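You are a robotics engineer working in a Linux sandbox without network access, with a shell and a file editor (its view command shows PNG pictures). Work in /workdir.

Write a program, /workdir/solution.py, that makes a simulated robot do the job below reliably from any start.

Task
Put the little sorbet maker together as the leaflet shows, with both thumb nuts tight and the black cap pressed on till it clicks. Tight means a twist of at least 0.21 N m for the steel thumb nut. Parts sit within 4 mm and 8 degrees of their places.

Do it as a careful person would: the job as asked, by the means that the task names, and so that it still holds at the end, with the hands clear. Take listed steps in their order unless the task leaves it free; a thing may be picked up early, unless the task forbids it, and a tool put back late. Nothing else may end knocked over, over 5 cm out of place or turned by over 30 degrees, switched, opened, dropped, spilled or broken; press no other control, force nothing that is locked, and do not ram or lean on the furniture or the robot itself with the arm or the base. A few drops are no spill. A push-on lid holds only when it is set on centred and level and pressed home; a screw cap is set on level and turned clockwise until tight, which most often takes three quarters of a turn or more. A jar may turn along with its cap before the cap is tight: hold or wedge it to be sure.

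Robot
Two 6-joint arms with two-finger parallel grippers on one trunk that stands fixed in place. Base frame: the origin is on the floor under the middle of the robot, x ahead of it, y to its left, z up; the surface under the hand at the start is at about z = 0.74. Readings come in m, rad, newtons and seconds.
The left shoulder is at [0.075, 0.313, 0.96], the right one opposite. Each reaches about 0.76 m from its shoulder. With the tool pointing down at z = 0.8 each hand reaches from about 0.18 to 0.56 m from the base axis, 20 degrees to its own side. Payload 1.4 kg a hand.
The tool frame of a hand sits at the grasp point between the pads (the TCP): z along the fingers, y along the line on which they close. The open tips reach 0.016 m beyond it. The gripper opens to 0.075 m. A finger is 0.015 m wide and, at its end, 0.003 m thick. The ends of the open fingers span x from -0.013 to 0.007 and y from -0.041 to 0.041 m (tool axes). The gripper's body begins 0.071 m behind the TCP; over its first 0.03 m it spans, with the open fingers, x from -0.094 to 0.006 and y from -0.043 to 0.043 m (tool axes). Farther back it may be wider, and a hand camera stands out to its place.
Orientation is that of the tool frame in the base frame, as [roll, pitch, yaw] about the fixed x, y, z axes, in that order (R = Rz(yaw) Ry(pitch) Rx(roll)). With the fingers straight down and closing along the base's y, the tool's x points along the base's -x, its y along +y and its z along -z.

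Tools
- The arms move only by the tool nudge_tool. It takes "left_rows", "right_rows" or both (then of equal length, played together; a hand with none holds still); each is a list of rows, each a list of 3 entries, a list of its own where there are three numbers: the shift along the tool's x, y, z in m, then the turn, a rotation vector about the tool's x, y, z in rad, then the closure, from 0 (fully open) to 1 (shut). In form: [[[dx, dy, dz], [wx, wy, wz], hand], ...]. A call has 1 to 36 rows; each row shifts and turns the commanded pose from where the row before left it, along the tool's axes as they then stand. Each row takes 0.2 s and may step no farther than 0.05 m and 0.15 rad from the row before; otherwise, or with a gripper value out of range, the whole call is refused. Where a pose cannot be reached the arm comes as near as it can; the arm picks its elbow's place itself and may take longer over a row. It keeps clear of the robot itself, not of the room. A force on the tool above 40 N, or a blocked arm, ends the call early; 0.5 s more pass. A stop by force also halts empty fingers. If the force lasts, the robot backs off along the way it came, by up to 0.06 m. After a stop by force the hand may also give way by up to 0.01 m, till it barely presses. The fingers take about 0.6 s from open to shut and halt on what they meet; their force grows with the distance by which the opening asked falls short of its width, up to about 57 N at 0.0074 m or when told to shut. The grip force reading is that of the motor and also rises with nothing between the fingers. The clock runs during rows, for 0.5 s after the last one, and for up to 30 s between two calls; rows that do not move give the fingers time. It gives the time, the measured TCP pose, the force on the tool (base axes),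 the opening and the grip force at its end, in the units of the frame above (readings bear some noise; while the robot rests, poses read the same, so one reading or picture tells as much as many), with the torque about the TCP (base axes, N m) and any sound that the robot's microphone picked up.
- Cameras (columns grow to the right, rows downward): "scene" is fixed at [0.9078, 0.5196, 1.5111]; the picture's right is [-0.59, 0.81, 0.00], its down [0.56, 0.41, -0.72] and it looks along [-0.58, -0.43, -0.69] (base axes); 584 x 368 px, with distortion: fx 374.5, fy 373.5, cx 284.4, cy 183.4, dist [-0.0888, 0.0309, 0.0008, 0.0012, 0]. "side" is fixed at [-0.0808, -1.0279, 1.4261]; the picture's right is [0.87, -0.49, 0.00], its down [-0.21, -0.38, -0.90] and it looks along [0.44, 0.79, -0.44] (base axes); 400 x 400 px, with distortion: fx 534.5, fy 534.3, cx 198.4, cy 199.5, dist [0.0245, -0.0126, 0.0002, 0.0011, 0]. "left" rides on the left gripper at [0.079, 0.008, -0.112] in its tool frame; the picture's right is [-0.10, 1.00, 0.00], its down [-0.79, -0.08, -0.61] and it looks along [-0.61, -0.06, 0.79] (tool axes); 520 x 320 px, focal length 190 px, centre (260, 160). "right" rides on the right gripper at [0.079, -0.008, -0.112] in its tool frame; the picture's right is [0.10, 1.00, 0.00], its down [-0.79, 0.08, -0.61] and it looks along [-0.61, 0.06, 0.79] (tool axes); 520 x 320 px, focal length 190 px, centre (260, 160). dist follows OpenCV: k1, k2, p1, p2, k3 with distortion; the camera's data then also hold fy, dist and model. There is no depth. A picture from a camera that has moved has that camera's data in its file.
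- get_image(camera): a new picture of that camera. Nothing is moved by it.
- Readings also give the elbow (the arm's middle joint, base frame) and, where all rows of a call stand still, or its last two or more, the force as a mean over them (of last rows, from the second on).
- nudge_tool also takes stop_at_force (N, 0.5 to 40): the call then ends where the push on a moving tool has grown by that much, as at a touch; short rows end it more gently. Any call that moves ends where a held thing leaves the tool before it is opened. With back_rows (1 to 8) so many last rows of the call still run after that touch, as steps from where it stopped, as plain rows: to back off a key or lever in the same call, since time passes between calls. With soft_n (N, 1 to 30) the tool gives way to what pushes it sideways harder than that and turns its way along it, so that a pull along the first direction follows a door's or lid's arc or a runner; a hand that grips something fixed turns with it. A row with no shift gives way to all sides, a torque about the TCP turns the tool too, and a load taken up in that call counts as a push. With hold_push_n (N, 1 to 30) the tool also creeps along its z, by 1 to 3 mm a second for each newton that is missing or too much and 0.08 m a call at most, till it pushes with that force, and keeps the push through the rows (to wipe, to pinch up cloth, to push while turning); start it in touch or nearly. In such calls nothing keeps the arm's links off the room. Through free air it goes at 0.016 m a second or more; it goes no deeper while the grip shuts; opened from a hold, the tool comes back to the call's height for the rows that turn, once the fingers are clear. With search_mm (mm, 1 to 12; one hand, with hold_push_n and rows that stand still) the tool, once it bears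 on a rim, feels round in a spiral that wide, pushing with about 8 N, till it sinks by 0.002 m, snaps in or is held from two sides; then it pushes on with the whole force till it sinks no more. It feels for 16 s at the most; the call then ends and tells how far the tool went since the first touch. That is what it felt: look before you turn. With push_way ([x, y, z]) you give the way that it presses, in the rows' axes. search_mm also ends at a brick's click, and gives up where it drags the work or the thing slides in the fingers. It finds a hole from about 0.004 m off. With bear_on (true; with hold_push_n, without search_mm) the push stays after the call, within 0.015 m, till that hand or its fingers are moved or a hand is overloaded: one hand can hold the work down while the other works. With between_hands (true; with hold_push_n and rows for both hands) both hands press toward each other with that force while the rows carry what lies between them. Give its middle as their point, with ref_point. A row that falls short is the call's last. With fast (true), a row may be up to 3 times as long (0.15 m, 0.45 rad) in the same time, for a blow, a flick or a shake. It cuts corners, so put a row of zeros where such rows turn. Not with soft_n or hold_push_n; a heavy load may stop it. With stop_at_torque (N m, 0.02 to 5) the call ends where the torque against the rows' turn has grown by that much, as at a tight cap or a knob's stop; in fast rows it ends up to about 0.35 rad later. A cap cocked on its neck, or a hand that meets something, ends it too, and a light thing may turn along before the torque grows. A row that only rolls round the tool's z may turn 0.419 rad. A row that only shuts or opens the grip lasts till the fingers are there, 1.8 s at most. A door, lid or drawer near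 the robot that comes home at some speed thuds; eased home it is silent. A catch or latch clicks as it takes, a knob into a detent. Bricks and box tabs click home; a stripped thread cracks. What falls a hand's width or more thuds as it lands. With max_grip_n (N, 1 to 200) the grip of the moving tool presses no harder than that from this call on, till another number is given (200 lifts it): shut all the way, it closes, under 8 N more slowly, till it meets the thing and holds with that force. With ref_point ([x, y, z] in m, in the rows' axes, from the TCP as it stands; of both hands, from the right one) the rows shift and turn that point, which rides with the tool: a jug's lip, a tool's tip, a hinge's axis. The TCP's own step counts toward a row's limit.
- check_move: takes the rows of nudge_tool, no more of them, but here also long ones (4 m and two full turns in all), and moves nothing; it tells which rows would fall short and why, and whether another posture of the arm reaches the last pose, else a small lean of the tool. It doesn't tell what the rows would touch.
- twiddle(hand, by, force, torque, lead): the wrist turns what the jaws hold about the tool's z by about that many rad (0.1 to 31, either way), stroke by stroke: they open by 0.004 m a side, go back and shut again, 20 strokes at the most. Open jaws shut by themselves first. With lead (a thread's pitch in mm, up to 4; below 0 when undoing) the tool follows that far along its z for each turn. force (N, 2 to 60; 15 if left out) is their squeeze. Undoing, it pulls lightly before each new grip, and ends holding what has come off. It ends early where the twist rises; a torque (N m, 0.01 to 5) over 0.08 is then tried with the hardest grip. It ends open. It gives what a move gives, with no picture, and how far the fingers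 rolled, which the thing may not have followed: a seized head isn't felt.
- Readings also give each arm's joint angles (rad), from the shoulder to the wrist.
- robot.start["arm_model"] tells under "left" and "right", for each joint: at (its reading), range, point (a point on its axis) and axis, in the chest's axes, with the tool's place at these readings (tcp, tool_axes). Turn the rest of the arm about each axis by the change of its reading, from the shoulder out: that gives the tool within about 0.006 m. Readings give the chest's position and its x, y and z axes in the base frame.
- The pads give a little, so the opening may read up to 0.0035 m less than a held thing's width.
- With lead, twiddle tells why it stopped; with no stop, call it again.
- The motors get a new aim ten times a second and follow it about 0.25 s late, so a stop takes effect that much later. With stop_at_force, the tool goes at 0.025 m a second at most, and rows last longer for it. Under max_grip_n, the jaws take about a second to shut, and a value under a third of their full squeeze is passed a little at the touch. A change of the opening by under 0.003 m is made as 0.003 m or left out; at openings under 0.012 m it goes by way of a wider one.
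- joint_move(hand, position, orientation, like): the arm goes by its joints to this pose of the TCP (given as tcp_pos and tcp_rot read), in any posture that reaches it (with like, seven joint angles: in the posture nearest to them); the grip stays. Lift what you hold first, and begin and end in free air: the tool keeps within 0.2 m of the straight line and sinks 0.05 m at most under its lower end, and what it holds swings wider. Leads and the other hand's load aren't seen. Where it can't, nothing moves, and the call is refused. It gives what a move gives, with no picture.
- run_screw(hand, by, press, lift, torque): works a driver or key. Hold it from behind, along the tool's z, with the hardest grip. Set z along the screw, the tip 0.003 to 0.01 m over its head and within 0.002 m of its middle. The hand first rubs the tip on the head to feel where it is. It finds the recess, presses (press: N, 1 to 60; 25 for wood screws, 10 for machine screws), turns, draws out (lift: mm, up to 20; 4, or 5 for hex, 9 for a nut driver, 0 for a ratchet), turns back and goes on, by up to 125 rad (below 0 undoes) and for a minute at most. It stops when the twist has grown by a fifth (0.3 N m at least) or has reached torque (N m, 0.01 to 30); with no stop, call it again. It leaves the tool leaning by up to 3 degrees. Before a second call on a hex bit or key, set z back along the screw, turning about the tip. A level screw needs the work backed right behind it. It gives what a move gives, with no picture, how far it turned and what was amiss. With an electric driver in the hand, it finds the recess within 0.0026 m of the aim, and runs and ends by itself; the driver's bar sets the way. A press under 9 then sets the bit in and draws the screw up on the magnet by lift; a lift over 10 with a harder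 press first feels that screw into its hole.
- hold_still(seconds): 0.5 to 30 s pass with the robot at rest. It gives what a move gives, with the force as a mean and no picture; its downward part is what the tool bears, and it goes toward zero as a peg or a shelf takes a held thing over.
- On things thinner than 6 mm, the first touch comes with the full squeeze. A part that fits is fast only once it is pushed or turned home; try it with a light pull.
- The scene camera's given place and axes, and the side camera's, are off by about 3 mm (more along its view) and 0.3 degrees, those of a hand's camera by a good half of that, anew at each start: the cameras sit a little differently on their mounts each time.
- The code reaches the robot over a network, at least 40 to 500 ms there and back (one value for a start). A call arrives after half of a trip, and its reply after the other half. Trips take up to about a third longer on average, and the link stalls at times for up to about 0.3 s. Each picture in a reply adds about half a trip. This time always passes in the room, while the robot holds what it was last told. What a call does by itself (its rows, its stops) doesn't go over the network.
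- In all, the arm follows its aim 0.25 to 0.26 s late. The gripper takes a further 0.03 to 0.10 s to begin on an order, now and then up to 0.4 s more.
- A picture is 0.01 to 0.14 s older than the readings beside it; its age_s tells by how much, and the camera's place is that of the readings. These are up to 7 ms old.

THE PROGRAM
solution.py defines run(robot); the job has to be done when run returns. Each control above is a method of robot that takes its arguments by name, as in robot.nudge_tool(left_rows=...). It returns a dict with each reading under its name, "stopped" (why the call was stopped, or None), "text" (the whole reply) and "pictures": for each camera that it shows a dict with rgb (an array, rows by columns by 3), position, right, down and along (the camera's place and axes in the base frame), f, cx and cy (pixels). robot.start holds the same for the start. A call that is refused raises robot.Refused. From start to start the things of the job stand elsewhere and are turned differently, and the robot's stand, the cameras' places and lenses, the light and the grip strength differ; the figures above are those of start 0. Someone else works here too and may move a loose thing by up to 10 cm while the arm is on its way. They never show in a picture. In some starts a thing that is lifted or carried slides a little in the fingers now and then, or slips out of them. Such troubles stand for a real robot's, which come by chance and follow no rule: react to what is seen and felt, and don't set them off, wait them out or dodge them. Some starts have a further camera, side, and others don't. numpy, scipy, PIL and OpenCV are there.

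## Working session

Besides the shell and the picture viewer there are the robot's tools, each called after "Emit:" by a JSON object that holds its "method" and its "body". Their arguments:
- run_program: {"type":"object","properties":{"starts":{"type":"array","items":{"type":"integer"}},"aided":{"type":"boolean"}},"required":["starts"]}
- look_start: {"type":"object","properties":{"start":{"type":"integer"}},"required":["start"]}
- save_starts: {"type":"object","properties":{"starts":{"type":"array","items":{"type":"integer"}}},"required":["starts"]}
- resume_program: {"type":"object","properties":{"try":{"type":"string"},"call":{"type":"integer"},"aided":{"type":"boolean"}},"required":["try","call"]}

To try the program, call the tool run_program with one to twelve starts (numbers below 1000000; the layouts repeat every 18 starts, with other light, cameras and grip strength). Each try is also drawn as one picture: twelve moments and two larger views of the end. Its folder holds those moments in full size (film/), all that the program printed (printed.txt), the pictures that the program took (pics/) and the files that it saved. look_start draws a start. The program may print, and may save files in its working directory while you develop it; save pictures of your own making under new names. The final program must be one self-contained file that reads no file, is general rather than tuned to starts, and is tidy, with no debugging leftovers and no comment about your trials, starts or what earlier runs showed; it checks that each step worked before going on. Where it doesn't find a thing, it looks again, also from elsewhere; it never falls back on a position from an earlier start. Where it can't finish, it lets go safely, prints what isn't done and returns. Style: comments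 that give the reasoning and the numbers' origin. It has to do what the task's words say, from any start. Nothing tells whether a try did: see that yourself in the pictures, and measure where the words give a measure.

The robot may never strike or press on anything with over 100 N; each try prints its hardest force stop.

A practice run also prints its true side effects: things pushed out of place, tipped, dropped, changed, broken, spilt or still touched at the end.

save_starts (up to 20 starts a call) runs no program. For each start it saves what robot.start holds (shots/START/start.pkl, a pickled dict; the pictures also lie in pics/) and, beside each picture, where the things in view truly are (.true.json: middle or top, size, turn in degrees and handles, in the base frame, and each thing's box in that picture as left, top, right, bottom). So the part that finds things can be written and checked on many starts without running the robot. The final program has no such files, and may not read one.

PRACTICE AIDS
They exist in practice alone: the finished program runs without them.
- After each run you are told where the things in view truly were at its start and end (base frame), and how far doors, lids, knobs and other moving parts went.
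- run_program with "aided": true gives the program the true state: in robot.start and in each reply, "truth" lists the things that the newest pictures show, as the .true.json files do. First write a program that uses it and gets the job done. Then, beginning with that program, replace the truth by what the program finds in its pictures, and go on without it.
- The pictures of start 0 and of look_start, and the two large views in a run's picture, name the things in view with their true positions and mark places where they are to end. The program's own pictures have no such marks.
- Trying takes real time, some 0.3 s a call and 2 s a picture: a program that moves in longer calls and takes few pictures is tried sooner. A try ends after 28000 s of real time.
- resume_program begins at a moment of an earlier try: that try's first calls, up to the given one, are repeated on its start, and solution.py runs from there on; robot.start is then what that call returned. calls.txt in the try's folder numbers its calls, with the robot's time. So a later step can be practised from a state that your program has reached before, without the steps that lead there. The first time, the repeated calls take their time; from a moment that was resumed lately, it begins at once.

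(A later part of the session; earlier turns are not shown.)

```bash
cd /workdir && head -260 src/k_job.py
```

```text
# ----------------------------------------------------------------------------
# The job.
# ----------------------------------------------------------------------------
def fmt(v, k=1e3): return np.round(np.asarray(v) * k, 1).tolist()  #dbg
def record(*args): pass  #dbg


class Step:
    """How a part goes in (lengths in mm).

    It ends with its origin at x and height in the pail's frame, and has play there. On the way down it passes
    entries: what it meets, at which height of that, and the play there if it is so little that it needs care.
    """

    def __init__(self, shape, mass, height, play, entries, x=0, yaw=0.0):
        self.shape, self.mass, self.height, self.play = shape, mass, height * MM, play * MM
        self.entries = [(target, level * MM, room * MM) for target, level, room in entries]
        # It comes from 20 mm over its first entry, and over the pail's rim.
        self.top = (max(FLOOR[entries[0][0]] + entries[0][1], 145) + 20) * MM
        # All the right ways to sit; round parts and the nuts may come at any heading.
        self.keyed = shape in (DASHER, BRIDGE, CRANK)
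        self.seats = upright(np.array([x, 0, height]) * MM, yaw) @ symmetries(PAIL if self.keyed else CAN)
        # The points of the part that have to be in line, in its own frame.
        self.probes = np.array([[x, 0, 0] for x in ((-STUD_X, STUD_X) if shape is BRIDGE else (0,))]) * MM


# The leaflet's order. The masses are from how far the arm sags, the plays from the shapes.
FLOOR = {PAIL: 0, CAN: 14, DASHER: 18, CRANK: 184}
STEPS = [Step(CAN, 0.28, 14, 1.3, [(PAIL, 30, 1.3)]),
         Step(DASHER, 0.15, 18, 5, [(CAN, 135, 0)]),
         Step(LID, 0.16, 142, 2.5, [(DASHER, 189, 0), (DASHER, 178, 0), (DASHER, 158, 0), (CAN, 135, 1.5)]),
         Step(BRIDGE, 0.42, 172, 0.9, [(DASHER, 196, 0), (DASHER, 185, 0), (PAIL, STUD_TOP, 0.9), (DASHER, 165, 0)]),
         Step(NUT, 0.05, 184, 0.2, [(PAIL, STUD_TOP, 0.6)], x=STUD_X),
         Step(NUT, 0.05, 184, 0.2, [(PAIL, STUD_TOP, 0.6)], x=-STUD_X),
         Step(CRANK, 0.1, 184, 2.5, [(DASHER, 196, 1.0), (DASHER, 185, 0)], yaw=90 * DEG),
         Step(CAP, 0.01, 203, 2.5, [(CRANK, 30, 0.8)])]
HOVER = 4.5 * MM
HUB = 9 * MM        # the crank sags on its square, so only the middle of its hub tells where the shaft is
# A nut drops till its foot is at THREAD and then sinks by PITCH a turn.
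THREAD, PITCH = 191.5 * MM, 1.25 * MM
FLAT = 60 * DEG


class Fitting:
    """A held part on its way to its seat."""

    def __init__(self, scene, move, step):
        self.scene, self.arm, self.step, self.pail = scene, move.arm, step, scene.part(PAIL)
        self.seat = min(step.seats, key=lambda seat: norm(difference(self.pail.pose @ seat, move.goal)))

    def at(self, shape, height):
        """The part's pose when its origin is at this height of the pail or of a thing in it."""
        target, pivot = self.scene.part(shape), HUB if shape is CRANK else height
        pose = self.pail.pose @ self.seat
        pose[:3, 3] = apply(target.pose, np.r_[self.seat[:2, 3], pivot]) + (height - pivot) * EZ
        if self.step.shape is CRANK:
            pose = pose @ spin(2, wrap(heading(target.pose) - heading(pose), 90 * DEG))
        return pose

    def hand(self, shape, height):
        return self.at(shape, height) @ inv(self.arm.grip)

    def above(self, shape, height):
        """How far the part's highest probe is above that."""
        probes = self.step.probes
        return (apply(self.arm.pose @ self.arm.grip, probes) - apply(self.at(shape, height), probes))[:, 2].max()


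class Job(Scene):
    # ---- Taking and leaving parts ----
    def arrive(self, arm, T, up):
        """Come down on T from up above it."""
        path = arm.reach(line(shift(up) @ T, T, norm(up) / 4.5))
        # Joints that the way down hardly moves get a run-up of their own, or friction would leave them anywhere.
        travel = path[-1] - path[0]
        way = np.where(np.abs(travel) > 0.004, np.sign(travel), np.where(arm.way < 0, -1, 1))
        path -= np.outer(np.linspace(1, 0, len(path)), way * np.maximum(0.016 - np.abs(travel), 0))
        path[-1] = arm.solve(T, way)
        back = np.linspace(arm.goal, path[0], 2 + int(np.abs(path[0] - arm.goal).max() / 0.04))[1:]
        arm.run([*back, path[0], *path[1:-1], (path[-2] + 3 * path[-1]) / 4, path[-1]])
        print('   arrive', fmt(difference(arm.pose, T)), fmt(arm.q - arm.goal), fmt(arm.bias))  #dbg
        arm.learn()

    def grasp(self, move, mass):
        """Close the fingers on a part."""
        arm, body = move.arm, move.body
        self.park(self.other(arm))
        arm.closure, arm.opening = 1 - move.opening / FULL_OPENING, max(arm.opening, move.opening)
        up, height = way_in(body.pose @ move.hand), hover_height(body, body.pose @ move.hand)

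        def hand(over):
            return shift(up * over) @ body.pose @ move.hand

        first = self.approach(arm, arm.reach(hand(height)), body)
        self.go(arm, arm.reach(hand(height)))
        arm.resync()
        first.spread = 2.5 * VIEW_SPREAD
        self.sighted([first, self.look(arm)], body)
        for _ in range(3):
            self.arrive(arm, hand(height - 0.016), up * 0.02)
            if norm(difference(arm.pose, arm.target)[:3]) < 0.3 * (move.opening - move.width) - MM:
                break
        arm.run(arm.straight(hand(0), 0.006))
        miss = difference(hand(0), arm.pose)[:3]
        if norm(miss) > 1.5 * MM:
            arm.run(arm.straight(shift(np.clip(0.7 * miss, -0.003, 0.003)) @ arm.target, 0.001))
        print('  at pick', fmt(miss), fmt(difference(arm.pose, hand(0))))  #dbg
        arm.play_rows(arm.finger_rows(0), max_grip_n=200)
        print('  closed', fmt(difference(arm.pose, hand(0))), arm.opening, arm.reply[arm.side + '_grasp_force'])  #dbg
        if not max(move.width - 0.006, 0.0025) < arm.opening < move.width + 0.004:
            body.lost = True
            raise Trouble(f"the fingers closed to {arm.opening / MM:.0f} mm on the {body.shape.name}")
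        arm.held, arm.grip = body, inv(arm.pose) @ body.pose
        arm.load = np.r_[apply(arm.grip, body.shape.middle), mass]

    def lift(self, arm, height):
        arm.run(arm.straight(shift(0, 0, height) @ arm.target, 0.006))
        print('  lifted', fmt(difference(arm.pose, arm.target)), arm.opening, fmt(arm.force, 1))  #dbg
        self.check_grip(arm, self.look(arm))

    def check_grip(self, arm, view):
        """See how the part sits in the fingers; it may have slid in them, or out of them."""
        body = arm.held
        others = self.but(body)
        # A small part's lean hardly shows, so it counts as unchanged unless another one fits clearly better.
        lean = 0.012 if body.shape in (NUT, CAP, LID) else 0.03
        new = Body(body.shape, shift(align(view, body, others, 0.004)) @ body.pose, [0.0012] * 3 + [lean] * 3, body.pose)
        fit([view], [new], others, trust=0.2)
        print('  grip', fmt(difference(new.pose, body.pose)), round(new.score, 2), round(new.seen), arm.opening)  #dbg
        if new.score < 0.62 and new.seen > 15:
            slid = refine([view], body.shape, body.pose, others, 0.01, 0.2)
            print('  slid?', fmt(difference(slid.pose, body.pose)), round(slid.score, 2), round(slid.seen))  #dbg
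            new = slid if slid.score > new.score + 0.1 and slid.seen > 15 else new
        record([view], [new], others)  #dbg
        if arm.opening < 0.0025:
            arm.held, arm.load, body.lost = None, NO_LOAD, True
            raise Trouble(f"the {body.shape.name} has slipped out of the fingers")
        arm.grip = inv(view.tool) @ new.pose

    def release(self, arm, opening):
        body = arm.held
        body.pose = arm.pose @ arm.grip
        arm.held, arm.load = None, NO_LOAD
        arm.freeze()
        arm.play_rows(arm.rows([arm.goal]) + arm.finger_rows(opening))
        T = arm.target
        arm.run(arm.straight(shift(way_in(T) * hover_height(body, T)) @ T, 0.008))

    def set_down(self, move):
        """Put the held part on the table."""
        arm, body = move.arm, move.body
        self.travel(arm, arm.reach(shift(0, 0, LIFT) @ move.goal @ inv(arm.grip)))
        self.check_grip(arm, self.look(arm))
        arm.run(arm.straight(shift(0, 0, -0.003) @ move.goal @ inv(arm.grip), 0.004))
        self.release(arm, move.opening)
        body.pose = move.goal
        self.sighted([self.look(arm)], body)

    # ---- Measuring a part against the pail, with both hands' cameras ----
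    def loosen(self, body, spread):
        """The bodies for a fit: body, the pail about where it is, and its contents where they sit in it."""
        pail = self.part(PAIL)
        pail.expected, pail.spread = upright(pail.position, heading(pail.pose)), [0.002] * 3 + [0.003, 0.003, 0.01]
        body.expected, body.spread = body.pose, spread
        return [body, *self.assembled]

    def bring_observer(self, fitting):
        """Put the other hand's camera where it best tells how the held part lies to what it has to meet."""
        arm, step, observer = fitting.arm, fitting.step, self.other(fitting.arm)
        shape, height, _ = max(step.entries, key=lambda entry: entry[2])
        postures = [arm.reach(fitting.hand(*place)) for place in ((shape, height + HOVER), (PAIL, step.top), (PAIL, step.height))]
        others = self.but(arm.held, *self.assembled)
        own, hand = self.imagine(arm, postures[0]), arm_as_body(arm)
        own.blockers, hand.pose = [], own.tool
        bodies = self.loosen(Body(step.shape, own.tool @ arm.grip), [0.002] * 3 + [0.02] * 3)
        # How the probes shift against the target when the cameras and the bodies move; height matters less.
        probes, target = apply(bodies[0].pose, step.probes), bodies.index(self.part(shape))
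        J = np.zeros((len(probes), 2 + len(bodies), 3, 6))
        for k, sign in ((0, 1), (target, -1)):
            J[:, 2 + k] = [sign * carried(probe - bodies[k].position)[:3] * [[1], [1], [0.4]] for probe in probes]
        J = J.swapaxes(1, 2).reshape(3 * len(probes), -1)
        centre = probes.mean(0)
        options = [view for view in self.lookouts(observer, centre, self.room(observer, postures=postures), 120)
                   if unit(view.camera[:3, 3] - centre)[2] > 0.15][:50]
        if not options:
            raise Trouble(f"the {observer.side} hand finds no place to watch from")
        options[0].spread = LOOSE_VIEW
        known = prior_equations([own, options[0]], bodies, np.zeros((2, 6)))[0]
        index = np.r_[0:6, 12:len(known)]
        known[np.ix_(index, index)] += 0.03 * edge_equations([own], bodies, others, 1)[0]

        def doubt(view):
            view.blockers, H = [hand], known.copy()
            H[6:, 6:] += 0.03 * edge_equations([view], bodies, others, 1)[0]
            return np.trace(J @ np.linalg.solve(H, J.T))

        best = min(options, key=doubt)
        print('  observer options', len(options), best.q.round(2), fmt(best.camera[:3, 3] - centre), fmt(np.sqrt(doubt(best) / len(probes))))  #dbg
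        self.travel(observer, best.q)

    def measure(self, arm, body):
        """Fit the part, the pail and its contents to both hands' pictures; the working hand's camera sets the frame."""
        pail, own = self.part(PAIL), self.look(arm)
        if arm.held:
            self.check_grip(arm, own)
        self.sighted([own], pail)
        side, others = self.look(self.other(arm)), self.but(body, *self.assembled)
        register(side, self.assembled, [body, *others])
        lean = 0.04 if not arm.held else 0.012 if body.shape in (NUT, CAP, LID) else 0.02
        bodies = self.loosen(body, [0.002] * 3 + [lean] * 3)
        old = [b.pose for b in bodies]  #dbg
        cameras = fit([own, side], bodies, others, trust=0.1)
        for b, o in zip(bodies, old): print('  measured', b.shape.name, fmt(difference(b.pose, o)), round(b.score, 2), round(b.seen), fmt(difference(inv(pail.pose) @ b.pose, np.eye(4))) if b is not pail else (fmt(b.position), fmt(tilt(b.pose)), fmt(side.rest))) if b.seen > 10 else 0  #dbg
        record([own, side], bodies, others, cameras)  #dbg
        if pail.score < 0.45:
            pail.lost = True
            raise Trouble("the pail is not where it was")
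        if arm.held:
            arm.grip = inv(own.tool) @ body.pose

    def settle(self, body, fitting):
        """Check that a part that was let go sits right, and from then on fit it as riding on the pail."""
        step, rest = fitting.step, inv(fitting.pail.pose) @ body.pose
        miss = difference(rest, fitting.seat)
        print('  released at', fmt(miss))  #dbg
        # A part that has caught on something is 7 mm high at the least; the crank sags by 4 degrees.
        if (body.score < 0.35 or norm(miss[:2]) > step.play + 0.003 or abs(miss[2]) > 0.0035
                or norm(miss[3:] * [1, 1, step.keyed]) > 7.5 * DEG):
            body.lost = body.score < 0.45
            raise Trouble(f"the {body.shape.name} does not sit right")
        position = fitting.seat[:3, 3] + np.r_[miss[:2], 0] * min(1, step.play / norm(miss[:2]))
        body.expected = make_pose(position, rest[:3, :3]) if body.shape is CRANK else upright(position, heading(rest))
        lean = 0.015 if body.shape is CRANK else 0.002
        body.base, body.spread = fitting.pail, [0.3 * MM + 0.25 * step.play] * 2 + [0.4 * MM, lean, lean, 0.02]
        self.assembled.append(body)
        # What goes over the dasher's shaft pulls it to within a millimetre of its own middle.
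        if body.shape in (LID, BRIDGE, CRANK):
            dasher = self.part(DASHER)
            dasher.expected = upright(np.r_[apply(body.expected, HUB * EZ)[:2], FLOOR[DASHER] * MM], heading(dasher.expected))
            dasher.spread = [0.7 * MM] * 2 + dasher.spread[2:]

    # ---- Fitting a part ----
    def trim(self, arm, probes, wanted, tolerance):
        """Set the wrist so that the shoulder alone will lower the probes (tool frame) onto the wanted points.

        A joint that moves stops anywhere within some mrad, but one at rest stays put. So only the joints that
        have to are moved, again and again till the readings agree.
        """
        joints = np.arange(3, 4 + len(probes))
        for _ in range(9):
            now = apply(arm.pose, probes)
            J = np.array([jacobian(arm.frames, point)[:3] for point in now])
            dip = (wanted - now)[:, 2].mean() / J[:, 2, 1].mean()
            miss = (now + J[..., 1] * dip - wanted)[:, :2]
            print('    trim', fmt(miss), fmt((now - wanted)[:, 2]))  #dbg
            levers = J[:, :2, joints].reshape(-1, len(joints))
            change = np.zeros(6)
            change[joints] = np.linalg.lstsq(levers, -miss.ravel(), rcond=None)[0]
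            change[joints] *= np.abs(change[joints]) * np.abs(levers).max(0) > 0.4 * tolerance
```

```bash
cd /workdir && tail -n +261 src/k_job.py; cat rec.py t9.py build.sh
```

```text
            if norm(miss).max() < tolerance or not change.any():
                return
            arm.freeze()
            goal = arm.goal + np.clip(change, -0.04, 0.04)
            run_up = np.sign(change) * np.maximum(np.abs(goal - arm.goal), 0.016)
            arm.run([goal - run_up * share for share in (1, 1, 0.7, 0.4, 0.15, 0)])
            arm.bias += 0.2 * np.clip(arm.goal - arm.q, -0.01, 0.01) * (change != 0)

    def dip(self, fitting, shape, height):
        """Lower the part past an entry by the shoulder alone, which is about level with it; tells if it went in."""
        arm = fitting.arm
        arm.freeze()
        for drop in (fitting.above(shape, height) + 0.006, 0.004):
            turn = drop / arm.pressing()[1]
            arm.run(np.linspace(arm.goal, arm.goal + turn * np.eye(6)[1], 5)[1:])
            print('  dip', shape.name, fmt(height), fmt(apply(arm.pose @ arm.grip, fitting.step.probes) - apply(fitting.at(shape, height), fitting.step.probes)), fmt(arm.force, 1))  #dbg
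            # Friction holds a free part back by up to 3 mm; one that is stuck stays about level with the entry.
            if not -0.004 < fitting.above(shape, height) < -0.001:
                break
        return fitting.above(shape, height) < -0.004

    def sink(self, fitting, shape, height):
        """Lower the part straight past an entry; tells if it went in."""
        for depth in (0.006, 0.009):
            fitting.arm.run(fitting.arm.straight(fitting.hand(shape, height - depth), 0.004))
            print('  sink', shape.name, fmt(height), fmt(fitting.above(shape, height)))  #dbg
            if not -0.004 < fitting.above(shape, height) < -0.001:
                break
        return fitting.above(shape, height) < -0.004

    def feel_for(self, fitting, shape, height):
        """Rub the part on the entry in a widening spiral, so that it drops in where it is nearly in line."""
        arm = fitting.arm
        # The arm gives 5 mm a newton sideways, so the part's own spiral is some millimetres narrower.
        rows = np.arange(1, 61)
        radius = np.interp(rows, [0, 6, 54, 60], [0, 0.002, 0.008, 0])
        twist = (0.12 if fitting.step.shape is CRANK else 0.02) * np.sin(0.47 * rows) * np.minimum(radius / 0.004, 1)
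        circles = shift(radius[:, None] * np.c_[np.cos(0.8 * rows), np.sin(0.8 * rows), 0 * rows])
        path = arm.reach(circles @ fitting.at(shape, height) @ spin(2, twist) @ inv(arm.grip))
        arm.run(path, np.outer(np.interp(rows, [0, 3, 57, 60], [0, 2.5, 2.5, 0]), arm.pressing()))
        print('  felt', fmt(difference(arm.pose @ arm.grip, fitting.at(shape, height))))  #dbg
        return self.sink(fitting, shape, height)

    def enter(self, fitting, shape, height, play):
        """Bring the held part past one entry; tells if that worked."""
        arm, step = fitting.arm, fitting.step
        if fitting.above(shape, height) > 0.025:
            arm.run(arm.straight(fitting.hand(shape, height + HOVER + 0.012)))
        if not play:
            if step.entries[0][:2] == (shape, height):
                self.arrive(arm, fitting.hand(shape, height + HOVER), 0.012 * EZ)
            return self.sink(fitting, shape, height) or self.feel_for(fitting, shape, height)
        for _ in range(2):
            self.arrive(arm, fitting.hand(shape, height + HOVER), 0.012 * EZ)
            self.measure(arm, arm.held)
            self.trim(arm, apply(arm.grip, step.probes), apply(fitting.at(shape, height), step.probes), 0.5 * play)
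            if self.dip(fitting, shape, height) or self.feel_for(fitting, shape, height):
                return True
        return False

    def insert(self, fitting):
        """Carry the held part over its place and lower it through all entries."""
        arm, step = fitting.arm, fitting.step
        self.park(self.other(arm))
        self.check_grip(arm, self.approach(arm, arm.reach(fitting.hand(PAIL, step.top)), fitting.pail))
        self.go(arm, arm.reach(fitting.hand(PAIL, step.top)))
        arm.resync()
        for _ in range(2):
            self.bring_observer(fitting)
            self.measure(arm, arm.held)
            if all(self.enter(fitting, *entry) for entry in step.entries):
                return
            arm.run(arm.straight(fitting.hand(PAIL, step.top)))
        raise Trouble(f"the {step.shape.name} does not go in")

    def screw(self, fitting, move):
        """Run a nut down its stud stroke by stroke, till it is tight."""
        arm, seat = fitting.arm, fitting.step.height
        height = np.clip(seat + fitting.above(PAIL, seat), seat, THREAD)

        def angle():
            """How far the hand has turned clockwise from the start of its stroke."""
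            return (heading(fitting.at(PAIL, seat)) - heading(arm.pose @ arm.grip) + FLAT) % (6 * FLAT) - FLAT

        def arc(end, pace, pitch=PITCH):
            angles = np.linspace(angle(), end, 2 + int(abs(end - angle()) / pace))
            over = np.maximum(height - seat - pitch * (angles - angles[0]) / (6 * FLAT), 0)
            return arm.reach(shift(np.outer(over, EZ)) @ fitting.at(PAIL, seat) @ spin(2, -angles) @ inv(arm.grip))

        # It takes about 6 turns; the first stroke also presses the nut on its thread.
        for stroke in range(int(9 * 6 * FLAT / move.stroke)):
            if angle() > move.stroke - 10 * DEG:
                arm.grip = inv(move.hand)
                back = arc((angle() + 10 * DEG) % FLAT - 10 * DEG, 0.14, 0)
                arm.play_rows(arm.finger_rows(move.width + 0.016) + arm.rows([*back, back[-1]]) + arm.finger_rows(0))
                self.look(arm)  #dbg
            start, path = angle(), arc(move.stroke, 0.11 if height > seat + 1.5 * PITCH else 0.06)
            force = np.interp(range(len(path)), [0, 2, len(path) - 3, len(path) - 1], [0, 2, 2, 0]) * (stroke == 0)
            stopped = arm.follow(path, np.outer(force, arm.pressing()), stop_at_torque=0.2, max_grip_n=20)
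            height -= PITCH * (angle() - start) / (6 * FLAT)
            print('   stroke', stroke, round(start / DEG), round(angle() / DEG), 'h', fmt(height), fmt(arm.q - arm.goal), 'off', fmt((arm.pose @ arm.grip)[:3, 3] - fitting.at(PAIL, height)[:3, 3]), 'tq', fmt(arm.torque), 'open', arm.opening, arm.reply[arm.side + '_grasp_force'])  #dbg
            if stopped and self.tighten(arm, arc, angle):
                return
        raise Trouble("a nut does not get tight")

    def tighten(self, arm, arc, angle):
        arm.play_rows(arm.finger_rows(0), max_grip_n=200)
        return arm.follow(arc(angle() + 15 * DEG, 0.008), stop_at_torque=0.4)

    def press(self, fitting):
        """Push the held cap down, harder and harder, till it clicks."""
        arm = fitting.arm
        arm.run(arm.straight(fitting.hand(CRANK, 0.019), 0.004))
        down, force, clicked = arm.pressing(), 0, False
        while force < 36 and not clicked:
            arm.run([arm.goal] * 4, np.outer(force + np.arange(1, 5), down))
            force, clicked = force + 4, "click" in arm.reply["text"]
            print('  press', force, fmt(fitting.above(CRANK, 0.019)), fmt(difference(arm.pose, arm.target)), fmt(arm.force, 1))  #dbg
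        arm.run([arm.goal] * 4, np.outer(force * np.array([0.7, 0.4, 0.2, 0]), down))
        if not clicked:
            raise Trouble("the cap has not clicked")

    def place(self, move, step, started):
        """Bring the held part to its seat, unless it is started there already; fasten it, let go and check it."""
        arm, fitting = move.arm, Fitting(self, move, step)
        if started:
            self.bring_observer(fitting)
        else:
            self.insert(fitting)
        try:
            if step.shape is NUT:
                self.screw(fitting, move)
            elif step.shape is CAP:
                self.press(fitting)
            else:
                arm.run(arm.straight(fitting.hand(PAIL, step.height - 0.003), 0.004))
            print('  seat', fmt(difference(arm.pose @ arm.grip, fitting.at(PAIL, step.height))), fmt(arm.force, 1))  #dbg
        finally:
            self.release(arm, move.width + 0.016)
        self.measure(arm, move.body)
        self.settle(move.body, fitting)

    # ---- Choosing what to do next ----
    def started(self, body, step):
        """Whether a nut or the cap is on its pin already, so that it must not be pulled at."""
        miss = difference(inv(self.part(PAIL).pose) @ body.pose, step.seats[0])
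        return body.shape in (NUT, CAP) and norm(miss[:2]) < 0.005 and abs(miss[2]) < 0.011 and tilt(body.pose) < 0.2

    def lift_for(self, body, step):
        """How far a part has to be lifted; one that has caught in the pail must go back past all entries."""
        x, y, z = apply(inv(self.part(PAIL).pose), body.position)
        return max(LIFT, step.top - z) if np.hypot(x, y) < 0.075 or z > 0.1 else LIFT

    def move_to_seat(self, body, step):
        return plan_move(self.arms, self.room, body, self.lift_for(body, step), self.part(PAIL).pose @ step.seats,
                         step.top - step.height, step.shape is NUT)

    def move_aside(self, body, step):
        """A move to a spot on the table from which the part can then be taken to its seat."""
        for poses in itertools.islice(free_spots(body.shape, self.part(BENCH), self.but(body)), 8):
            move, pose = plan_move(self.arms, self.room, body, self.lift_for(body, step), poses, LIFT), body.pose
            if move.arm:
                body.pose = move.goal
                useful, body.pose = self.move_to_seat(body, step).arm, pose
                if useful:
                    return move
        return Move()

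    def move_held(self, arm, goals, rise, screw=False):
        """The best move to one of the goals with the hold that the arm has."""
        opening, hand = arm.opening + 0.016, inv(arm.grip)
        costs, strokes = setting_costs(self.room(arm, opening, [arm.held]), hand[None], goals, rise, screw)
        k = costs.argmin()
        return Move(costs[0, k], arm, arm.held, arm.opening, opening, hand, goals[k], strokes[0, k]) if costs[0, k] < np.inf else Move()

    def put_aside(self, arm):
        self.park(self.other(arm))
        for poses in free_spots(arm.held.shape, self.part(BENCH), self.but(arm.held)):
            if (move := self.move_held(arm, poses, LIFT)).arm:
                return self.set_down(move)
        raise DeadEnd(f"there is no room to set the {arm.held.shape.name} down")

    def advance(self, step, keep_hold):
        """Make one move toward the end of a step."""
        bodies = [body for body in self.things if body.shape is step.shape and body not in self.assembled]
        for body in self.but(*(arm.held for arm in self.arms)):
            if body.lost and (body.shape in (PAIL, CAN, DASHER) or all(each.lost for each in bodies) and body in bodies):
                self.locate(body)
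        for arm in self.arms:
            if arm.held:
                move = self.move_held(arm, self.part(PAIL).pose @ step.seats, step.top - step.height, step.shape is NUT)
                return self.place(move, step, False) if move.arm and keep_hold else self.put_aside(arm)
        for arm in self.arms:
            self.park(arm)
        bodies = [body for body in bodies if self.started(body, step)] or [body for body in bodies if not body.lost]
        move = min((self.move_to_seat(body, step) for body in bodies), key=lambda move: move.cost)
        direct = move.arm is not None
        if not direct:
            move = min((self.move_aside(body, step) for body in bodies), key=lambda move: move.cost)
        if not move.arm:
            raise DeadEnd(f"no way was found to take the {step.shape.name}")
        print(step.shape.name, move.arm.side, round(move.cost, 1), 'direct', direct, 'width', fmt(move.width), 'pitch', round(np.arccos(-(move.goal @ move.hand)[2, 2]) / DEG), 't', move.arm.reply['t'])  #dbg
        body = move.body
        started, lift = direct and self.started(body, step), self.lift_for(body, step)
        if started:
            body.pose = min(body.pose @ symmetries(body.shape), key=lambda T: (heading(move.goal) - heading(T)) % (2 * np.pi))
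        self.grasp(move, step.mass)
        if not started:
            self.lift(move.arm, lift)
        return self.place(move, step, started) if direct else self.set_down(move)

    def back_off(self):
        """After a trouble: open empty fingers, and raise the hands straight up out of the work."""
        for arm in self.arms:
            if arm.held and arm.opening < 0.0025:
                arm.held.lost, arm.held, arm.load = True, None, NO_LOAD
            arm.freeze()
            if not arm.held and arm.closure > 0.9:
                arm.play_rows(arm.finger_rows(arm.opening + 0.016))
            room = self.room(arm)
            lowest = apply(arm.pose, room.hand[:, :3])[:, 2].min()
            path = arm.solve(line(arm.target, shift(0, 0, max(self.ceiling() + 0.01 - lowest, 0)) @ arm.target), arm.play)
            arm.follow(list(itertools.takewhile(lambda q: joint_room(q) > 0.02 and room.gap(q)[0] > -0.01, path)))

    def do(self, step):
        count, keep_hold, reason = len(self.assembled), False, f"the {step.shape.name} cannot be held right"
        for _ in range(8):
            try:
                self.advance(step, keep_hold)
            except Trouble as trouble:
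                print("Trouble:", trouble, 't', max(a.reply['t'] for a in self.arms))  #dbg
                # If only the pail has moved, the hold on the part is as good as before.
                reason, keep_hold = trouble, self.part(PAIL).lost
                self.back_off()
            if len(self.assembled) > count:
                return
        raise DeadEnd(reason)


import pickle as _pk, time as _tm, traceback as _tb, os as _os, builtins as _bi
_LOG=[]; _SHOTS=[]
def print(*a,**k):
    if not _LOG: _LOG.append(open('log.txt','w',buffering=1))
    _bi.print(*a,**k,file=_LOG[0])
_PARTS={'little sorbet pail':'pail','little cream can':'can','little dasher':'dasher','can lid':'lid','iron bridge':'bridge','little crank':'crank','steel thumb nut':'nut','shaft cap':'cap'}
class Recorder:
    def __init__(s, robot): s._r=robot; s.start=robot.start; s.Refused=robot.Refused; s.n=0; s.known=set(); s.f=open('log.pks','wb'); _pk.dump(robot.start,s.f)
    def __getattr__(s, name):
        def call(**kw):
            try: r=getattr(s._r,name)(**kw)
            except s.Refused as e: print('REFUSED',name,e); raise
            s.n+=1; _pk.dump((name,kw,r),s.f); s.f.flush()
            if name=='get_image':
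                for t in r.get('truth',[]):
                    key=(t['name'],tuple(t['centre']),t['yaw'],t['tilt'])
                    if t['name'] in _PARTS and key not in s.known:
                        s.known.add(key); print('      T',s.n,_PARTS[t['name']],t['centre'],t['yaw'],t['tilt'],t['foot_top_z'])
            return r
        return call
_SH={s.name:s for s in (BENCH,PAIL,CAN,DASHER,LID,BRIDGE,NUT,CRANK,CAP,UNSEEN.shape)}
_CL={c.__name__:c for c in (Arm,Body,View,Move,Shape,Job,Fitting,Step)}
class _P(_pk.Pickler):
    def persistent_id(s,o):
        if isinstance(o,Recorder): return ('robot',)
        if isinstance(o,Shape) and _SH.get(o.name) is o: return ('shape',o.name)
        if isinstance(o,type) and _CL.get(o.__name__) is o: return ('class',o.__name__)
def _load(path,robot=None):
    class U(_pk.Unpickler):
        def persistent_load(s,p): return robot if p[0]=='robot' else _SH[p[1]] if p[0]=='shape' else _CL[p[1]]
    return U(open(path,'rb')).load()
def _light(v):
    v=copy.copy(v); v.field=v.tints=v.colour=None; return v
def record(views,bodies,others,cameras=None):
    if not _SHOTS: _SHOTS.append(open('shots.pks','wb')); _SHOTS.append(0)
    views=[_light(v) for v in views[-4:]]
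    for v in views:
        v.arm=copy.copy(v.arm); v.arm.reply=v.arm.held=None; v.rgb=cv2.imencode('.png',v.rgb)[1]; v.clear=cv2.imencode('.png',v.clear)[1]
    _P(_SHOTS[0]).dump((views,bodies,others,cameras)); _SHOTS[0].flush(); _SHOTS[1]+=1
    _LOG[0].write('[%d]'%(_SHOTS[1]-1))
def checkpoint(job,tag,*more):
    job.calls=job.robot.n; job.more=more; keep=job.last_view; job.last_view={a:_light(v) for a,v in keep.items()}
    _P(open(f'state_{tag}.pkl','wb')).dump(job); job.last_view=keep
    print('== checkpoint',tag,'call',job.robot.n,'t',max(a.reply['t'] for a in job.arms),'real %.0f'%(_tm.time()-_T0))
def restore(robot,path):
    job=_load(path,robot); robot.n=job.calls
    return job
_T0=_tm.time()

def _tighten(self, arm, arc, angle):
    self.variant += 1
    grip = [20, 200, 32][self.variant % 3]
    print('  tighten grip', grip, 'axis', fmt(arm.pose[:3, 2], 1))
    self.look(arm)
    arm.play_rows(arm.finger_rows(0), max_grip_n=grip)
    a0, o0 = angle(), arm.opening
    path = arc(a0 + 24 * DEG, 0.5 * DEG); path = path[:len(path) // 3 * 3].reshape(-1, 3, 6)
    rate = (path[-1, -1] - path[0, 0]) / (24 * DEG); top = 0
    for k, part in enumerate(path):
        stopped = arm.follow(part)
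        work = (STIFFNESS * (arm.goal - arm.q)) @ rate; top = max(top, arm.torque[2])
        print('    tight %.1f %.1f work %.2f' % (1.5 * k + 1, (angle() - a0) / DEG, work), fmt(arm.goal - arm.q), 'tq', fmt(arm.torque), fmt(arm.force, 1), 'open', arm.opening, arm.reply[arm.side + '_grasp_force'])
        if k % 2: self.look(arm)
        if stopped or arm.opening > o0 + 0.0012 or work > 1.3: break
    arm.freeze(); arm.follow([arm.goal] * 2); self.look(arm)
    return stopped or work > 0.3 or arm.opening > o0 + 0.0012
Job.tighten = _tighten
def run(robot):
    robot=Recorder(robot); J=Job(robot)
    print(_os.getcwd()); J.variant=int(abs(robot.start['left_tcp_pos'][0])*1e4)
    try:
        J.survey(); checkpoint(J,'survey')
        for k,step in enumerate(STEPS):
            try: J.do(step)
            except DeadEnd as t:
                print('FAILED',t)
                if step.shape is not NUT or any(a.held for a in J.arms): break
            checkpoint(J,f'{k}{step.shape.name}')
        for a in J.arms: J.park(a)
        J.look(J.arms[0])
    except Exception: print(_tb.format_exc())
#!/bin/bash
# build.sh mains... : solution.py = src/*.py + mains
cat src/*.py "$@" > solution.py; python3 -m py_compile solution.py
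```

```bash
cd /workdir && ls runs | tail -12; grep -h ">>" runs/019_start*/log.txt | cut -c1-220 | awk '{$2="";print}' | sort | uniq -c | sort -rn | head -20; grep -n -B12 -A3 "blocked" runs/019_start27/log.txt | cut -c1-200 | head -70
```

```text
018_start12
018_start16
018_start2
018_start5
018_start7
018_start9
019_start19
019_start23
019_start25
019_start27
019_start28
019_start30
     93 >>  None ['stops so far: 3'] ['stops so far']
     23 >>  None ['stops so far: 1'] ['stops so far']
     22 >>  None ['stops so far: 4'] ['stops so far']
     22 >>  None ['stops so far: 2'] ['stops so far']
     20 >>  None ['stops so far: 5'] ['stops so far']
     18 >>  None ['stops so far: 1, the hardest at 40 N'] ['stops so far']
      9 >>  None ['stops so far: 6'] ['stops so far']
      3 >>  stopped in row 4 (left hand): the torque grew by the amount asked; the commanded pose is now the measured one ['stopped in row 4 (left hand): the torque grew by the amount asked; the commanded pose is now the
      2 >>  stopped in row 4 (left hand): the torque grew by the amount asked; the commanded pose is now the measured one ['stopped in row 4 (left hand): the torque grew by the amount asked; the commanded pose is now th
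      1 [63]  534.3 stopped in row 32 (right hand): the held thing left the tool; the commanded pose is now the measured one ['heard: thud', 'stopped in row 32 (right hand): the held thing left the tool; the commanded pose i
      1 [43]  356.7 stopped in row 5 (left hand): the held thing left the tool; the commanded pose is now the measured one ['stopped in row 5 (left hand): the held thing left the tool; the commanded pose is now the measured
      1 [134]  1851.2 None ['stops so far: 5'] ['stops so far']
      1 [133]  1847.8 None ['stops so far: 5'] ['stops so far']
      1 [131]  1797.5 None ['stops so far: 4'] ['stops so far']
      1 [130]  1794.0 None ['stops so far: 4'] ['stops so far']
      1 [128]  1744.8 None ['stops so far: 3'] ['stops so far']
      1 [127]  1741.3 None ['stops so far: 3'] ['stops so far']
      1 [125]  1732.3 None ['stops so far: 3'] ['stops so far']
      1 [124]  1687.4 None ['stops so far: 3'] ['stops so far']
      1 [123]  1641.1 None ['stops so far: 3'] ['stops so far']
```

```bash
cd /workdir && cat devlib.py dev.py sub.py mock.py; free -m; nproc
```

```text
from dev import *
import types,os
def arms_of(st):
    rb=types.SimpleNamespace(start=st); return {h:Arm(rb,h) for h in('left','right')}
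def load9(path):
    st,log=pickle.load(open(path,'rb')); A=arms_of(st); V=[]
    for l in log:
        a=A[l['h']]
        if 'cmd' in l:
            a.read(l['r']); a.play=np.sign(l['cmd'][0]-np.array(l['r'][l['h']+'_joint angles'])[[0,1,3,4,5,6]])*([-1,1,1,1,1,-1] if l['h']=='left' else [1,1,1,1,-1,1])
        else: a.play=l['play']; a.opening=l['opening']
        v=View(a,l['pic']); v.tag=l.get('tag',''); v.l=l; V.append(v)
    return st,A,V
def calibrated(path,redo=False):
    st,A,V=load9(path); c=path.replace('log.pkl','cal.pkl')
    if redo or not os.path.exists(c):
        t=time.time();n=calibrate(list(A.values()),V,[find_features(v) for v in V]); print(path,time.time()-t,n)
        pickle.dump(([a.errors for a in A.values()],[v.rest for v in V]),open(c,'wb'))
    e,r=pickle.load(open(c,'rb'))
    for a,x in zip(A.values(),e): a.errors=x
    for v,x in zip(V,r): v.rest=x; v.place(x)
    return st,A,V
def truth(st):
    tr={}
    for t in st['truth']: tr.setdefault(t['name'],[]).append(t)
    return tr
def overlay(view,bodies,scale=4,box=None,others=(),draw=True,pad=10,size=None):
    im=view.rgb[...,::-1]; P=[visible_edges(view,b,[o for o in (*bodies,*others) if o is not b])[1] for b in bodies]
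    if box is None:
        a=np.vstack(P) if sum(map(len,P)) else np.array([[0,0],[519,319]]); lo=np.maximum(a.min(0)-pad,0).astype(int); hi=np.minimum(a.max(0)+pad,[520,320]).astype(int)
    else: lo,hi=np.array(box[:2]),np.array(box[2:])
    if size: scale=size/max(hi-lo)
    im=cv2.resize(im[lo[1]:hi[1],lo[0]:hi[0]],None,fx=scale,fy=scale,interpolation=cv2.INTER_CUBIC)
    if draw:
        for p,c in zip(P,[(255,0,255),(255,255,0),(0,255,255),(0,0,255)]*5):
            for u in (p-lo+0.5)*scale-0.5: cv2.circle(im,tuple(np.round(u*4).astype(int)),3,c,-1,cv2.LINE_AA,2)
    return cv2.rotate(im,cv2.ROTATE_180)
def montage(ims,cols,path='tmp/a.png'):
    H=max(i.shape[0] for i in ims);W=max(i.shape[1] for i in ims)
    ims=[cv2.copyMakeBorder(i,0,H-i.shape[0],0,W-i.shape[1],0) for i in ims]
    while len(ims)%cols: ims.append(np.zeros_like(ims[0]))
    cv2.imwrite(path,np.vstack([np.hstack(ims[i:i+cols]) for i in range(0,len(ims),cols)]))
def crop(view,c,r,size=400):
    u,d=view.project(np.array(c)); k=r/d*view.f
    M=np.array([[-2*k/size,0,u[0]+k],[0,-2*k/size,u[1]+k]])
    return cv2.warpAffine(view.rgb[...,::-1],M,(size,size),flags=cv2.INTER_CUBIC|cv2.WARP_INVERSE_MAP)
def dimfit(views,maker,params,pose,free=None,reaches=(4,3,2,2,1.5,1.5,1,1,0.8,0.8,0.8),spread=None,others=(),sig=3.0,verbose=True):
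    """fit pose + dimensions; maker(**params)->Shape"""
    params=dict(params); free=list(params) if free is None else free; p0=dict(params); n=len(free)
    spread=np.r_[[0.01]*3,[0.01,0.01,0.1]] if spread is None else np.array(spread)
    stiff=np.r_[spread,[sig]*n,np.tile(VIEW_SPREAD,len(views))]**-2.0
    rests=np.zeros((len(views),6)); pose0=pose
    for reach in reaches:
        S=maker(**params); H=np.diag(stiff); g=stiff*np.r_[difference(pose,pose0),[params[k]-p0[k] for k in free],rests.ravel()]
        Sd=[]
        for k in free:
            for d in (1e-3,-1e-3):
                s=maker(**{**params,k:params[k]+d})
                if len(s.points)==len(S.points): break
            Sd.append((s,d))
        fo=to=0
        for k,v in enumerate(views):
            v.place(v.rest+rests[k]); b=Body(S,pose)
            pts,px,nr,w=visible_edges(v,b,others)
            if len(pts)==0: continue
            eye=apply(inv(pose),v.camera[:3,3]); allp=S.edges_from(eye)[0]
            from scipy.spatial import cKDTree
            idx=cKDTree(apply(pose,allp)).query(pts)[1]
            off,s=edge_offsets(v,px,nr,reach); fo+=w@(s*np.exp(-.5*(off/.7)**2)); to+=w.sum()
            w=w*s/(1+(off/reach)**2)**2/(0.5*reach)**2
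            bp=(nr[:,None]@v.by_point(pts))[:,0]
            J=np.zeros((len(pts),len(stiff))); J[:,:3]=bp; J[:,3:6]=np.cross(pts-pose[:3,3],bp)
            for j,(sd,d) in enumerate(Sd):
                q=sd.edges_from(eye)[0]
                if len(q)==len(allp): J[:,6+j]=(((q-allp)[idx]/d@pose[:3,:3].T)*bp).sum(1)
            J[:,6+n+6*k:6+n+6*k+6]=np.c_[-bp,-np.cross(pts-v.camera[:3,3],bp)]
            H+=J.T*w@J; g-=J.T@(w*off)
        C=np.linalg.inv(H); st=-C@g; pose=moved(pose,st[:6])
        for j,k in enumerate(free): params[k]+=st[6+j]
        rests+=st[6+n:].reshape(-1,6)
    for k,v in enumerate(views): v.place(v.rest+rests[k])
    sd=np.sqrt(np.diag(C))
    if verbose: print('pos',pose[:3,3],'yaw %.1f tilt %.1f score %.2f'%(heading(pose)/DEG,tilt(pose)/DEG,fo/to),' '.join('%s=%.2f(%.2f)'%(k,params[k],sd[6+j]) for j,k in enumerate(free)))
    return Body(maker(**params),pose),params
def ortho(V,z,x0,x1,y0,y1,step=0.001,n=None):
    X,Y=np.meshgrid(np.arange(x1,x0,-step),np.arange(y1,y0,-step),indexing='ij'); P=np.dstack([X,Y,0*X+z]); S=[]
    for v in V:
        px,d=v.project(P); ok=(sample(v.clear,px)>.99)&(d>0.05)&(d<0.55)
        if ok.mean()>0.05: S.append(np.where(ok[...,None],sample(v.rgb,px).astype(np.float32),np.nan))
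    import warnings; warnings.simplefilter('ignore')
    return np.nan_to_num(np.nanmedian(S,0)).astype(np.uint8)[...,::-1].copy()
def layout(s):
    out={}
    for f in glob.glob(f'/workdir/shots/{s}/pics/*.true.json'):
        j=json.load(open(f)); j=j if isinstance(j,list) else j.get('things',j)
        for t in j:
            l=out.setdefault(t['name'],[])
            if not any(np.allclose(t['centre'],u['centre']) for u in l): l.append(t)
    return out
NAMES={'little sorbet pail':PAIL,'little cream can':CAN,'little dasher':DASHER,'can lid':LID,'iron bridge':BRIDGE,'little crank':CRANK,'steel thumb nut':NUT,'shaft cap':CAP}
def middle(S): return (S.points.min(0)+S.points.max(0))/2 if S is not CAP else np.array([0,0,.01])
def sub(path,*pairs):
    s=open(path).read()
    for a,b in pairs:
        assert s.count(a)==1,(path,s.count(a),a); s=s.replace(a,b)
    open(path,'w').write(s)
def survey_of(run,stage='cal'):
    """Scene + calibrated survey views of a recorded run"""
    st,log=pickle.load(open(f'/workdir/runs/{run}/log.pkl','rb')); meta=pickle.load(open(f'/workdir/runs/{run}/views.pkl','rb'))
    S=Scene(types.SimpleNamespace(start=st)); A={a.side:a for a in S.arms}; V=[]; tr={}
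    pics=[(r,log[i-1][2]) for i,(n,k,r) in enumerate(log) if n=='get_image']
    for (side,play,op),(r,before) in zip(meta,pics):
        a=A[side]; a.read(before); a.play,a.opening=play,op; V.append(View(a,r['pictures'][side]))
        for t in r.get('truth',[]):
            l=tr.setdefault(t['name'],[])
            if not any(np.allclose(t['centre'],u['centre'],atol=.003) for u in l): l.append(t)
    c=f'/workdir/runs/{run}/{stage}.pkl'
    if stage=='cal' and not os.path.exists(c):
        S.tracks=calibrate(S.arms,V[:24]); save_stage(run,stage,S,V)
    e,r,S.tracks,things=pickle.load(open(c,'rb'))
    for a in S.arms: a.skew=np.mean([v.skew for v in V if v.arm is a],0)
    for v in V: v.q=v.arm.angles(v.reading)
    for a,x in zip(S.arms,e): a.errors=x.copy(); a.q=a.goal=PARK*MIRROR[a.side]; a.aim=forward(a.side,a.q)
    for v,x in zip(V,r): v.rest=x; v.place(x)
    S.things=[]; S.hazards=[]
    for n,P,sc in things: b=Body(SHAPES[n],P); b.score=sc; S.things.append(b)
    return S,V,tr
SHAPES={s.name:s for s in [BENCH,*NAMES.values()]}
def save_stage(run,stage,S,V):
    pickle.dump(([a.errors for a in S.arms],[v.rest for v in V],S.tracks,[(b.shape.name,b.pose,b.score) for b in S.things if b.shape.name!='unseen']),open(f'/workdir/runs/{run}/{stage}.pkl','wb'))
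RUNS={int(p.split('start')[1]):os.path.basename(p) for p in glob.glob('/workdir/runs/01[123]_start*')}
RUNS=dict(sorted(RUNS.items()))
def tname(S): return [k for k in NAMES if NAMES[k] is S][0]
def miss(b,tr):
    d=[apply(b.pose,middle(b.shape))-t['centre'] for t in tr.get(tname(b.shape),[])]
    return min(d,key=norm) if d else np.ones(3)
def pmap(f,xs):
    import multiprocessing as mp
    cv2.setNumThreads(1)
    with mp.Pool(2) as p: return p.map(f,list(xs),1)
def _dev_unpickle(path,robot=None):
    SH={s.name:s for s in (BENCH,PAIL,CAN,DASHER,LID,BRIDGE,NUT,CRANK,CAP,UNSEEN.shape)}
    class U(pickle.Unpickler):
        def persistent_load(s,p): return robot if p[0]=='robot' else SH[p[1]] if p[0]=='shape' else globals()[p[1]]
    return U(open(path,'rb')).load()
def revive(v):
    v.clear=np.uint8(v.clear>0)*np.uint8(255)
    smooth = cv2.GaussianBlur(v.rgb.astype(np.float32), (0, 0), 0.6)
    v.colour = cv2.cvtColor(smooth, cv2.COLOR_RGB2YCrCb) * np.float32([1, 1.5, 1.5])
    r, g, b = np.moveaxis(smooth, 2, 0)
    v.tints = np.uint8(255*np.clip(np.dstack([14 * (g - r) / (r + g + 20) - 0.7, 8 * (r - 2.2 * g) / (r + g + b + 20) - 0.25, 2.5 - smooth.max(2) / 35]), 0, 1))
    v.field = cv2.GaussianBlur(edge_field(v.colour, v.faint) * (v.clear>0)[..., None], (0, 0), 0.8)
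def _stream(path,cls=pickle.Unpickler):
    f=open(path,'rb')
    while True:
        try: yield cls(f).load()
        except EOFError: return
class _U(pickle.Unpickler):
    def persistent_load(s,p): return None if p[0]=='robot' else {**SHAPES,'unseen':UNSEEN.shape}[p[1]] if p[0]=='shape' else globals()[p[1]]
def shots_of(run,which=None):
    out={}
    for k,s in enumerate(_stream(f'/workdir/runs/{run}/shots.pks',_U)):
        if which is None or (which(s) if callable(which) else k in which):
            for v in s[0]:
                v.rgb=cv2.imdecode(v.rgb,1); v.clear=cv2.imdecode(v.clear,0); revive(v)
            out[k]=s
    return out
def log_of(run):
    L=list(_stream(f'/workdir/runs/{run}/log.pks')); return L[0],L[1:]
def state_of(run,tag,st=None):
    return _dev_unpickle(f'/workdir/runs/{run}/state_{tag}.pkl')
def views_of(J,log,lo,hi):
    """rebuild the Views of calls lo..hi (1-based) with the calibration of the checkpoint J"""
    A={a.side:a for a in J.arms}; V=[]; before=None
    for i,(n,k,r) in enumerate(log[:hi],1):
        if n!='get_image': before=r if isinstance(r,dict) else before
        elif i>=lo and k['camera'] in A:
            for a in A.values(): a.read({**before,'text':'','stopped':None})
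            a=A[k['camera']]; a.play=np.zeros(6); v=View(a,r['pictures'][a.side]); v.blockers=[arm_as_body(J.other(a))]; v.call=i; v.truth=r.get('truth'); V.append(v)
    return V
import glob
for _f in sorted(glob.glob('/workdir/src/*.py')): exec(compile(open(_f).read(),_f,'exec'))
import pickle,sys,time,json
np.set_printoptions(precision=4, suppress=True, linewidth=170)
def sub(path,*pairs):
    s=open(path).read()
    for a,b in pairs:
        assert s.count(a)==1,(path,s.count(a),a); s=s.replace(a,b)
    open(path,'w').write(s)
def between(path,a,b,new):
    s=open(path).read(); assert s.count(a)==1,(path,s.count(a),a); i=s.index(a); j=s.index(b,i+1) if b else len(s)
    open(path,'w').write(s[:i]+new+s[j:])
"""Kinematic stand-in for the robot, to run the job's logic offline: python3 mock.py main.py layout..."""
import os; os.environ['OMP_NUM_THREADS']=os.environ['OPENBLAS_NUM_THREADS']='1'
import sys; sys.path.insert(0,'/workdir')
import devlib, dev
from devlib import *
G=dev.__dict__
class Fake:
    Refused=ValueError
    def __init__(s,J):
        s.J=J; s.cmd={a.side:forward(a.side,a.q) for a in J.arms}; s.open={h:.075 for h in s.cmd}; s.t=0; s.calls=s.rows=s.pics=0; s.turn=0; s.start=None; s.width=.02; s.pushes=0; s.low=1
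    def reply(s,stopped=None,text=''):
        r=dict(stopped=stopped,text=text,t=round(s.t,1))
        for a in s.J.arms:
            h=a.side; q=inverse(h,s.cmd[h]); assert joint_room(q)>-0.02,('out of reach',h,q)
            q=q-a.bias-FRICTION_LAG*a.way+gravity_torque(joint_frames(h,q),a.load,np.zeros(5))/STIFFNESS
            if s.pushes and a.held: q=a.goal
            T=forward(h,q)
            r.update({h+'_tcp_pos':T[:3,3],h+'_tcp_rot':Rotation.from_matrix(T[:3,:3]).as_euler('xyz'),h+'_opening':s.open[h],h+'_ft_force':[0,0,0],h+'_ft_torque':[0,0,0],h+'_grasp_force':0,h+'_joint angles':[0]*7})
        return r
    def nudge_tool(s,left_rows=None,right_rows=None,stop_at_torque=None,**kw):
        h='left' if left_rows else 'right'; rows=left_rows or right_rows; assert 1<=len(rows)<=36; s.calls+=1; s.t+=.6
        arm=s.J.arms[h=='right']; s.pushes=s.pushes+1 if 'press' in [f.name for f in __import__('traceback').extract_stack()] else 0
        for d,w,c in rows:
            assert norm(np.array(d))<=.05 and norm(np.array(w))<=.15 and 0<=c<=1; s.rows+=1; s.t+=.2
            old=s.cmd[h]; s.cmd[h]=old@moved(np.eye(4),np.r_[d,w]); s.open[h]=max(.075*(1-c),s.width)
            if stop_at_torque:
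                s.turn-=difference(s.cmd[h],old)[5]
                if s.turn>6.1*2*np.pi: s.turn-=.03; return s.reply('stopped: torque')
        return s.reply(text='click' if s.pushes==5 else '')
    def joint_move(s,hand,position,orientation,like):
        s.calls+=1; s.t+=.9; s.cmd[hand]=make_pose(position,Rotation.from_euler('xyz',orientation).as_matrix()); return s.reply()
def one(s):
    S,V,tr=survey_of(RUNS[s],'lev'); J=Job.__new__(Job); J.__dict__.update(S.__dict__); R=J.robot=Fake(J); J.assembled=[J.part(PAIL)]; out=[]
    for a in J.arms: a.robot=R; a.skew=np.zeros(6); J.last_view[a]=[v for v in V if v.arm is a][0]; a.read(R.reply())
    def look(arm):
        R.pics+=1; v=J.imagine(arm,arm.q); v.opening=arm.opening; v.clear=cv2.erode(v.free_mask(4),np.ones((5,5)),borderValue=0); v.blockers=[arm_as_body(J.other(arm))]; J.last_view[arm]=v; return v
    J.look=look; G['search']=lambda views,shape,poses,shifts,others=():(poses[len(poses)//2],.5)
    G['print']=(lambda *a:out.append(' '.join(map(str,a)))) 
    g=J.grasp
    def grasp(move,mass): R.width=max(move.width-.001,.004); R.turn=0; g(move,mass)
    J.grasp=grasp; t0=time.process_time(); o=[]
    for step in STEPS:
        try: J.do(step); o.append(step.shape.name+' %.0f'%R.t)
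        except DeadEnd as e: o.append('FAILED %s'%e); b=[b for b in J.things if b.shape is step.shape and b not in J.assembled][0]; b.base=J.part(PAIL); b.expected=step.seats[0]; b.spread=[1e-3]*6; b.pose=b.base.pose@b.expected; J.assembled.append(b)
    open(f'tmp/mock{s}.txt','w').write('\n'.join(out))
    return '%2d '%s+' | '.join(o)+' calls %d rows %d pics %d cpu %.0f'%(R.calls,R.rows,R.pics,time.process_time()-t0)+''.join('\n     '+l for l in out if l.startswith('Trouble'))
if __name__=='__main__': print('\n'.join(pmap(one,[int(x) for x in sys.argv[1:]] or RUNS)))
               total        used        free      shared  buff/cache   available
Mem:            3984         353        3417          13         443        3631
Swap:              0           0           0
2
```

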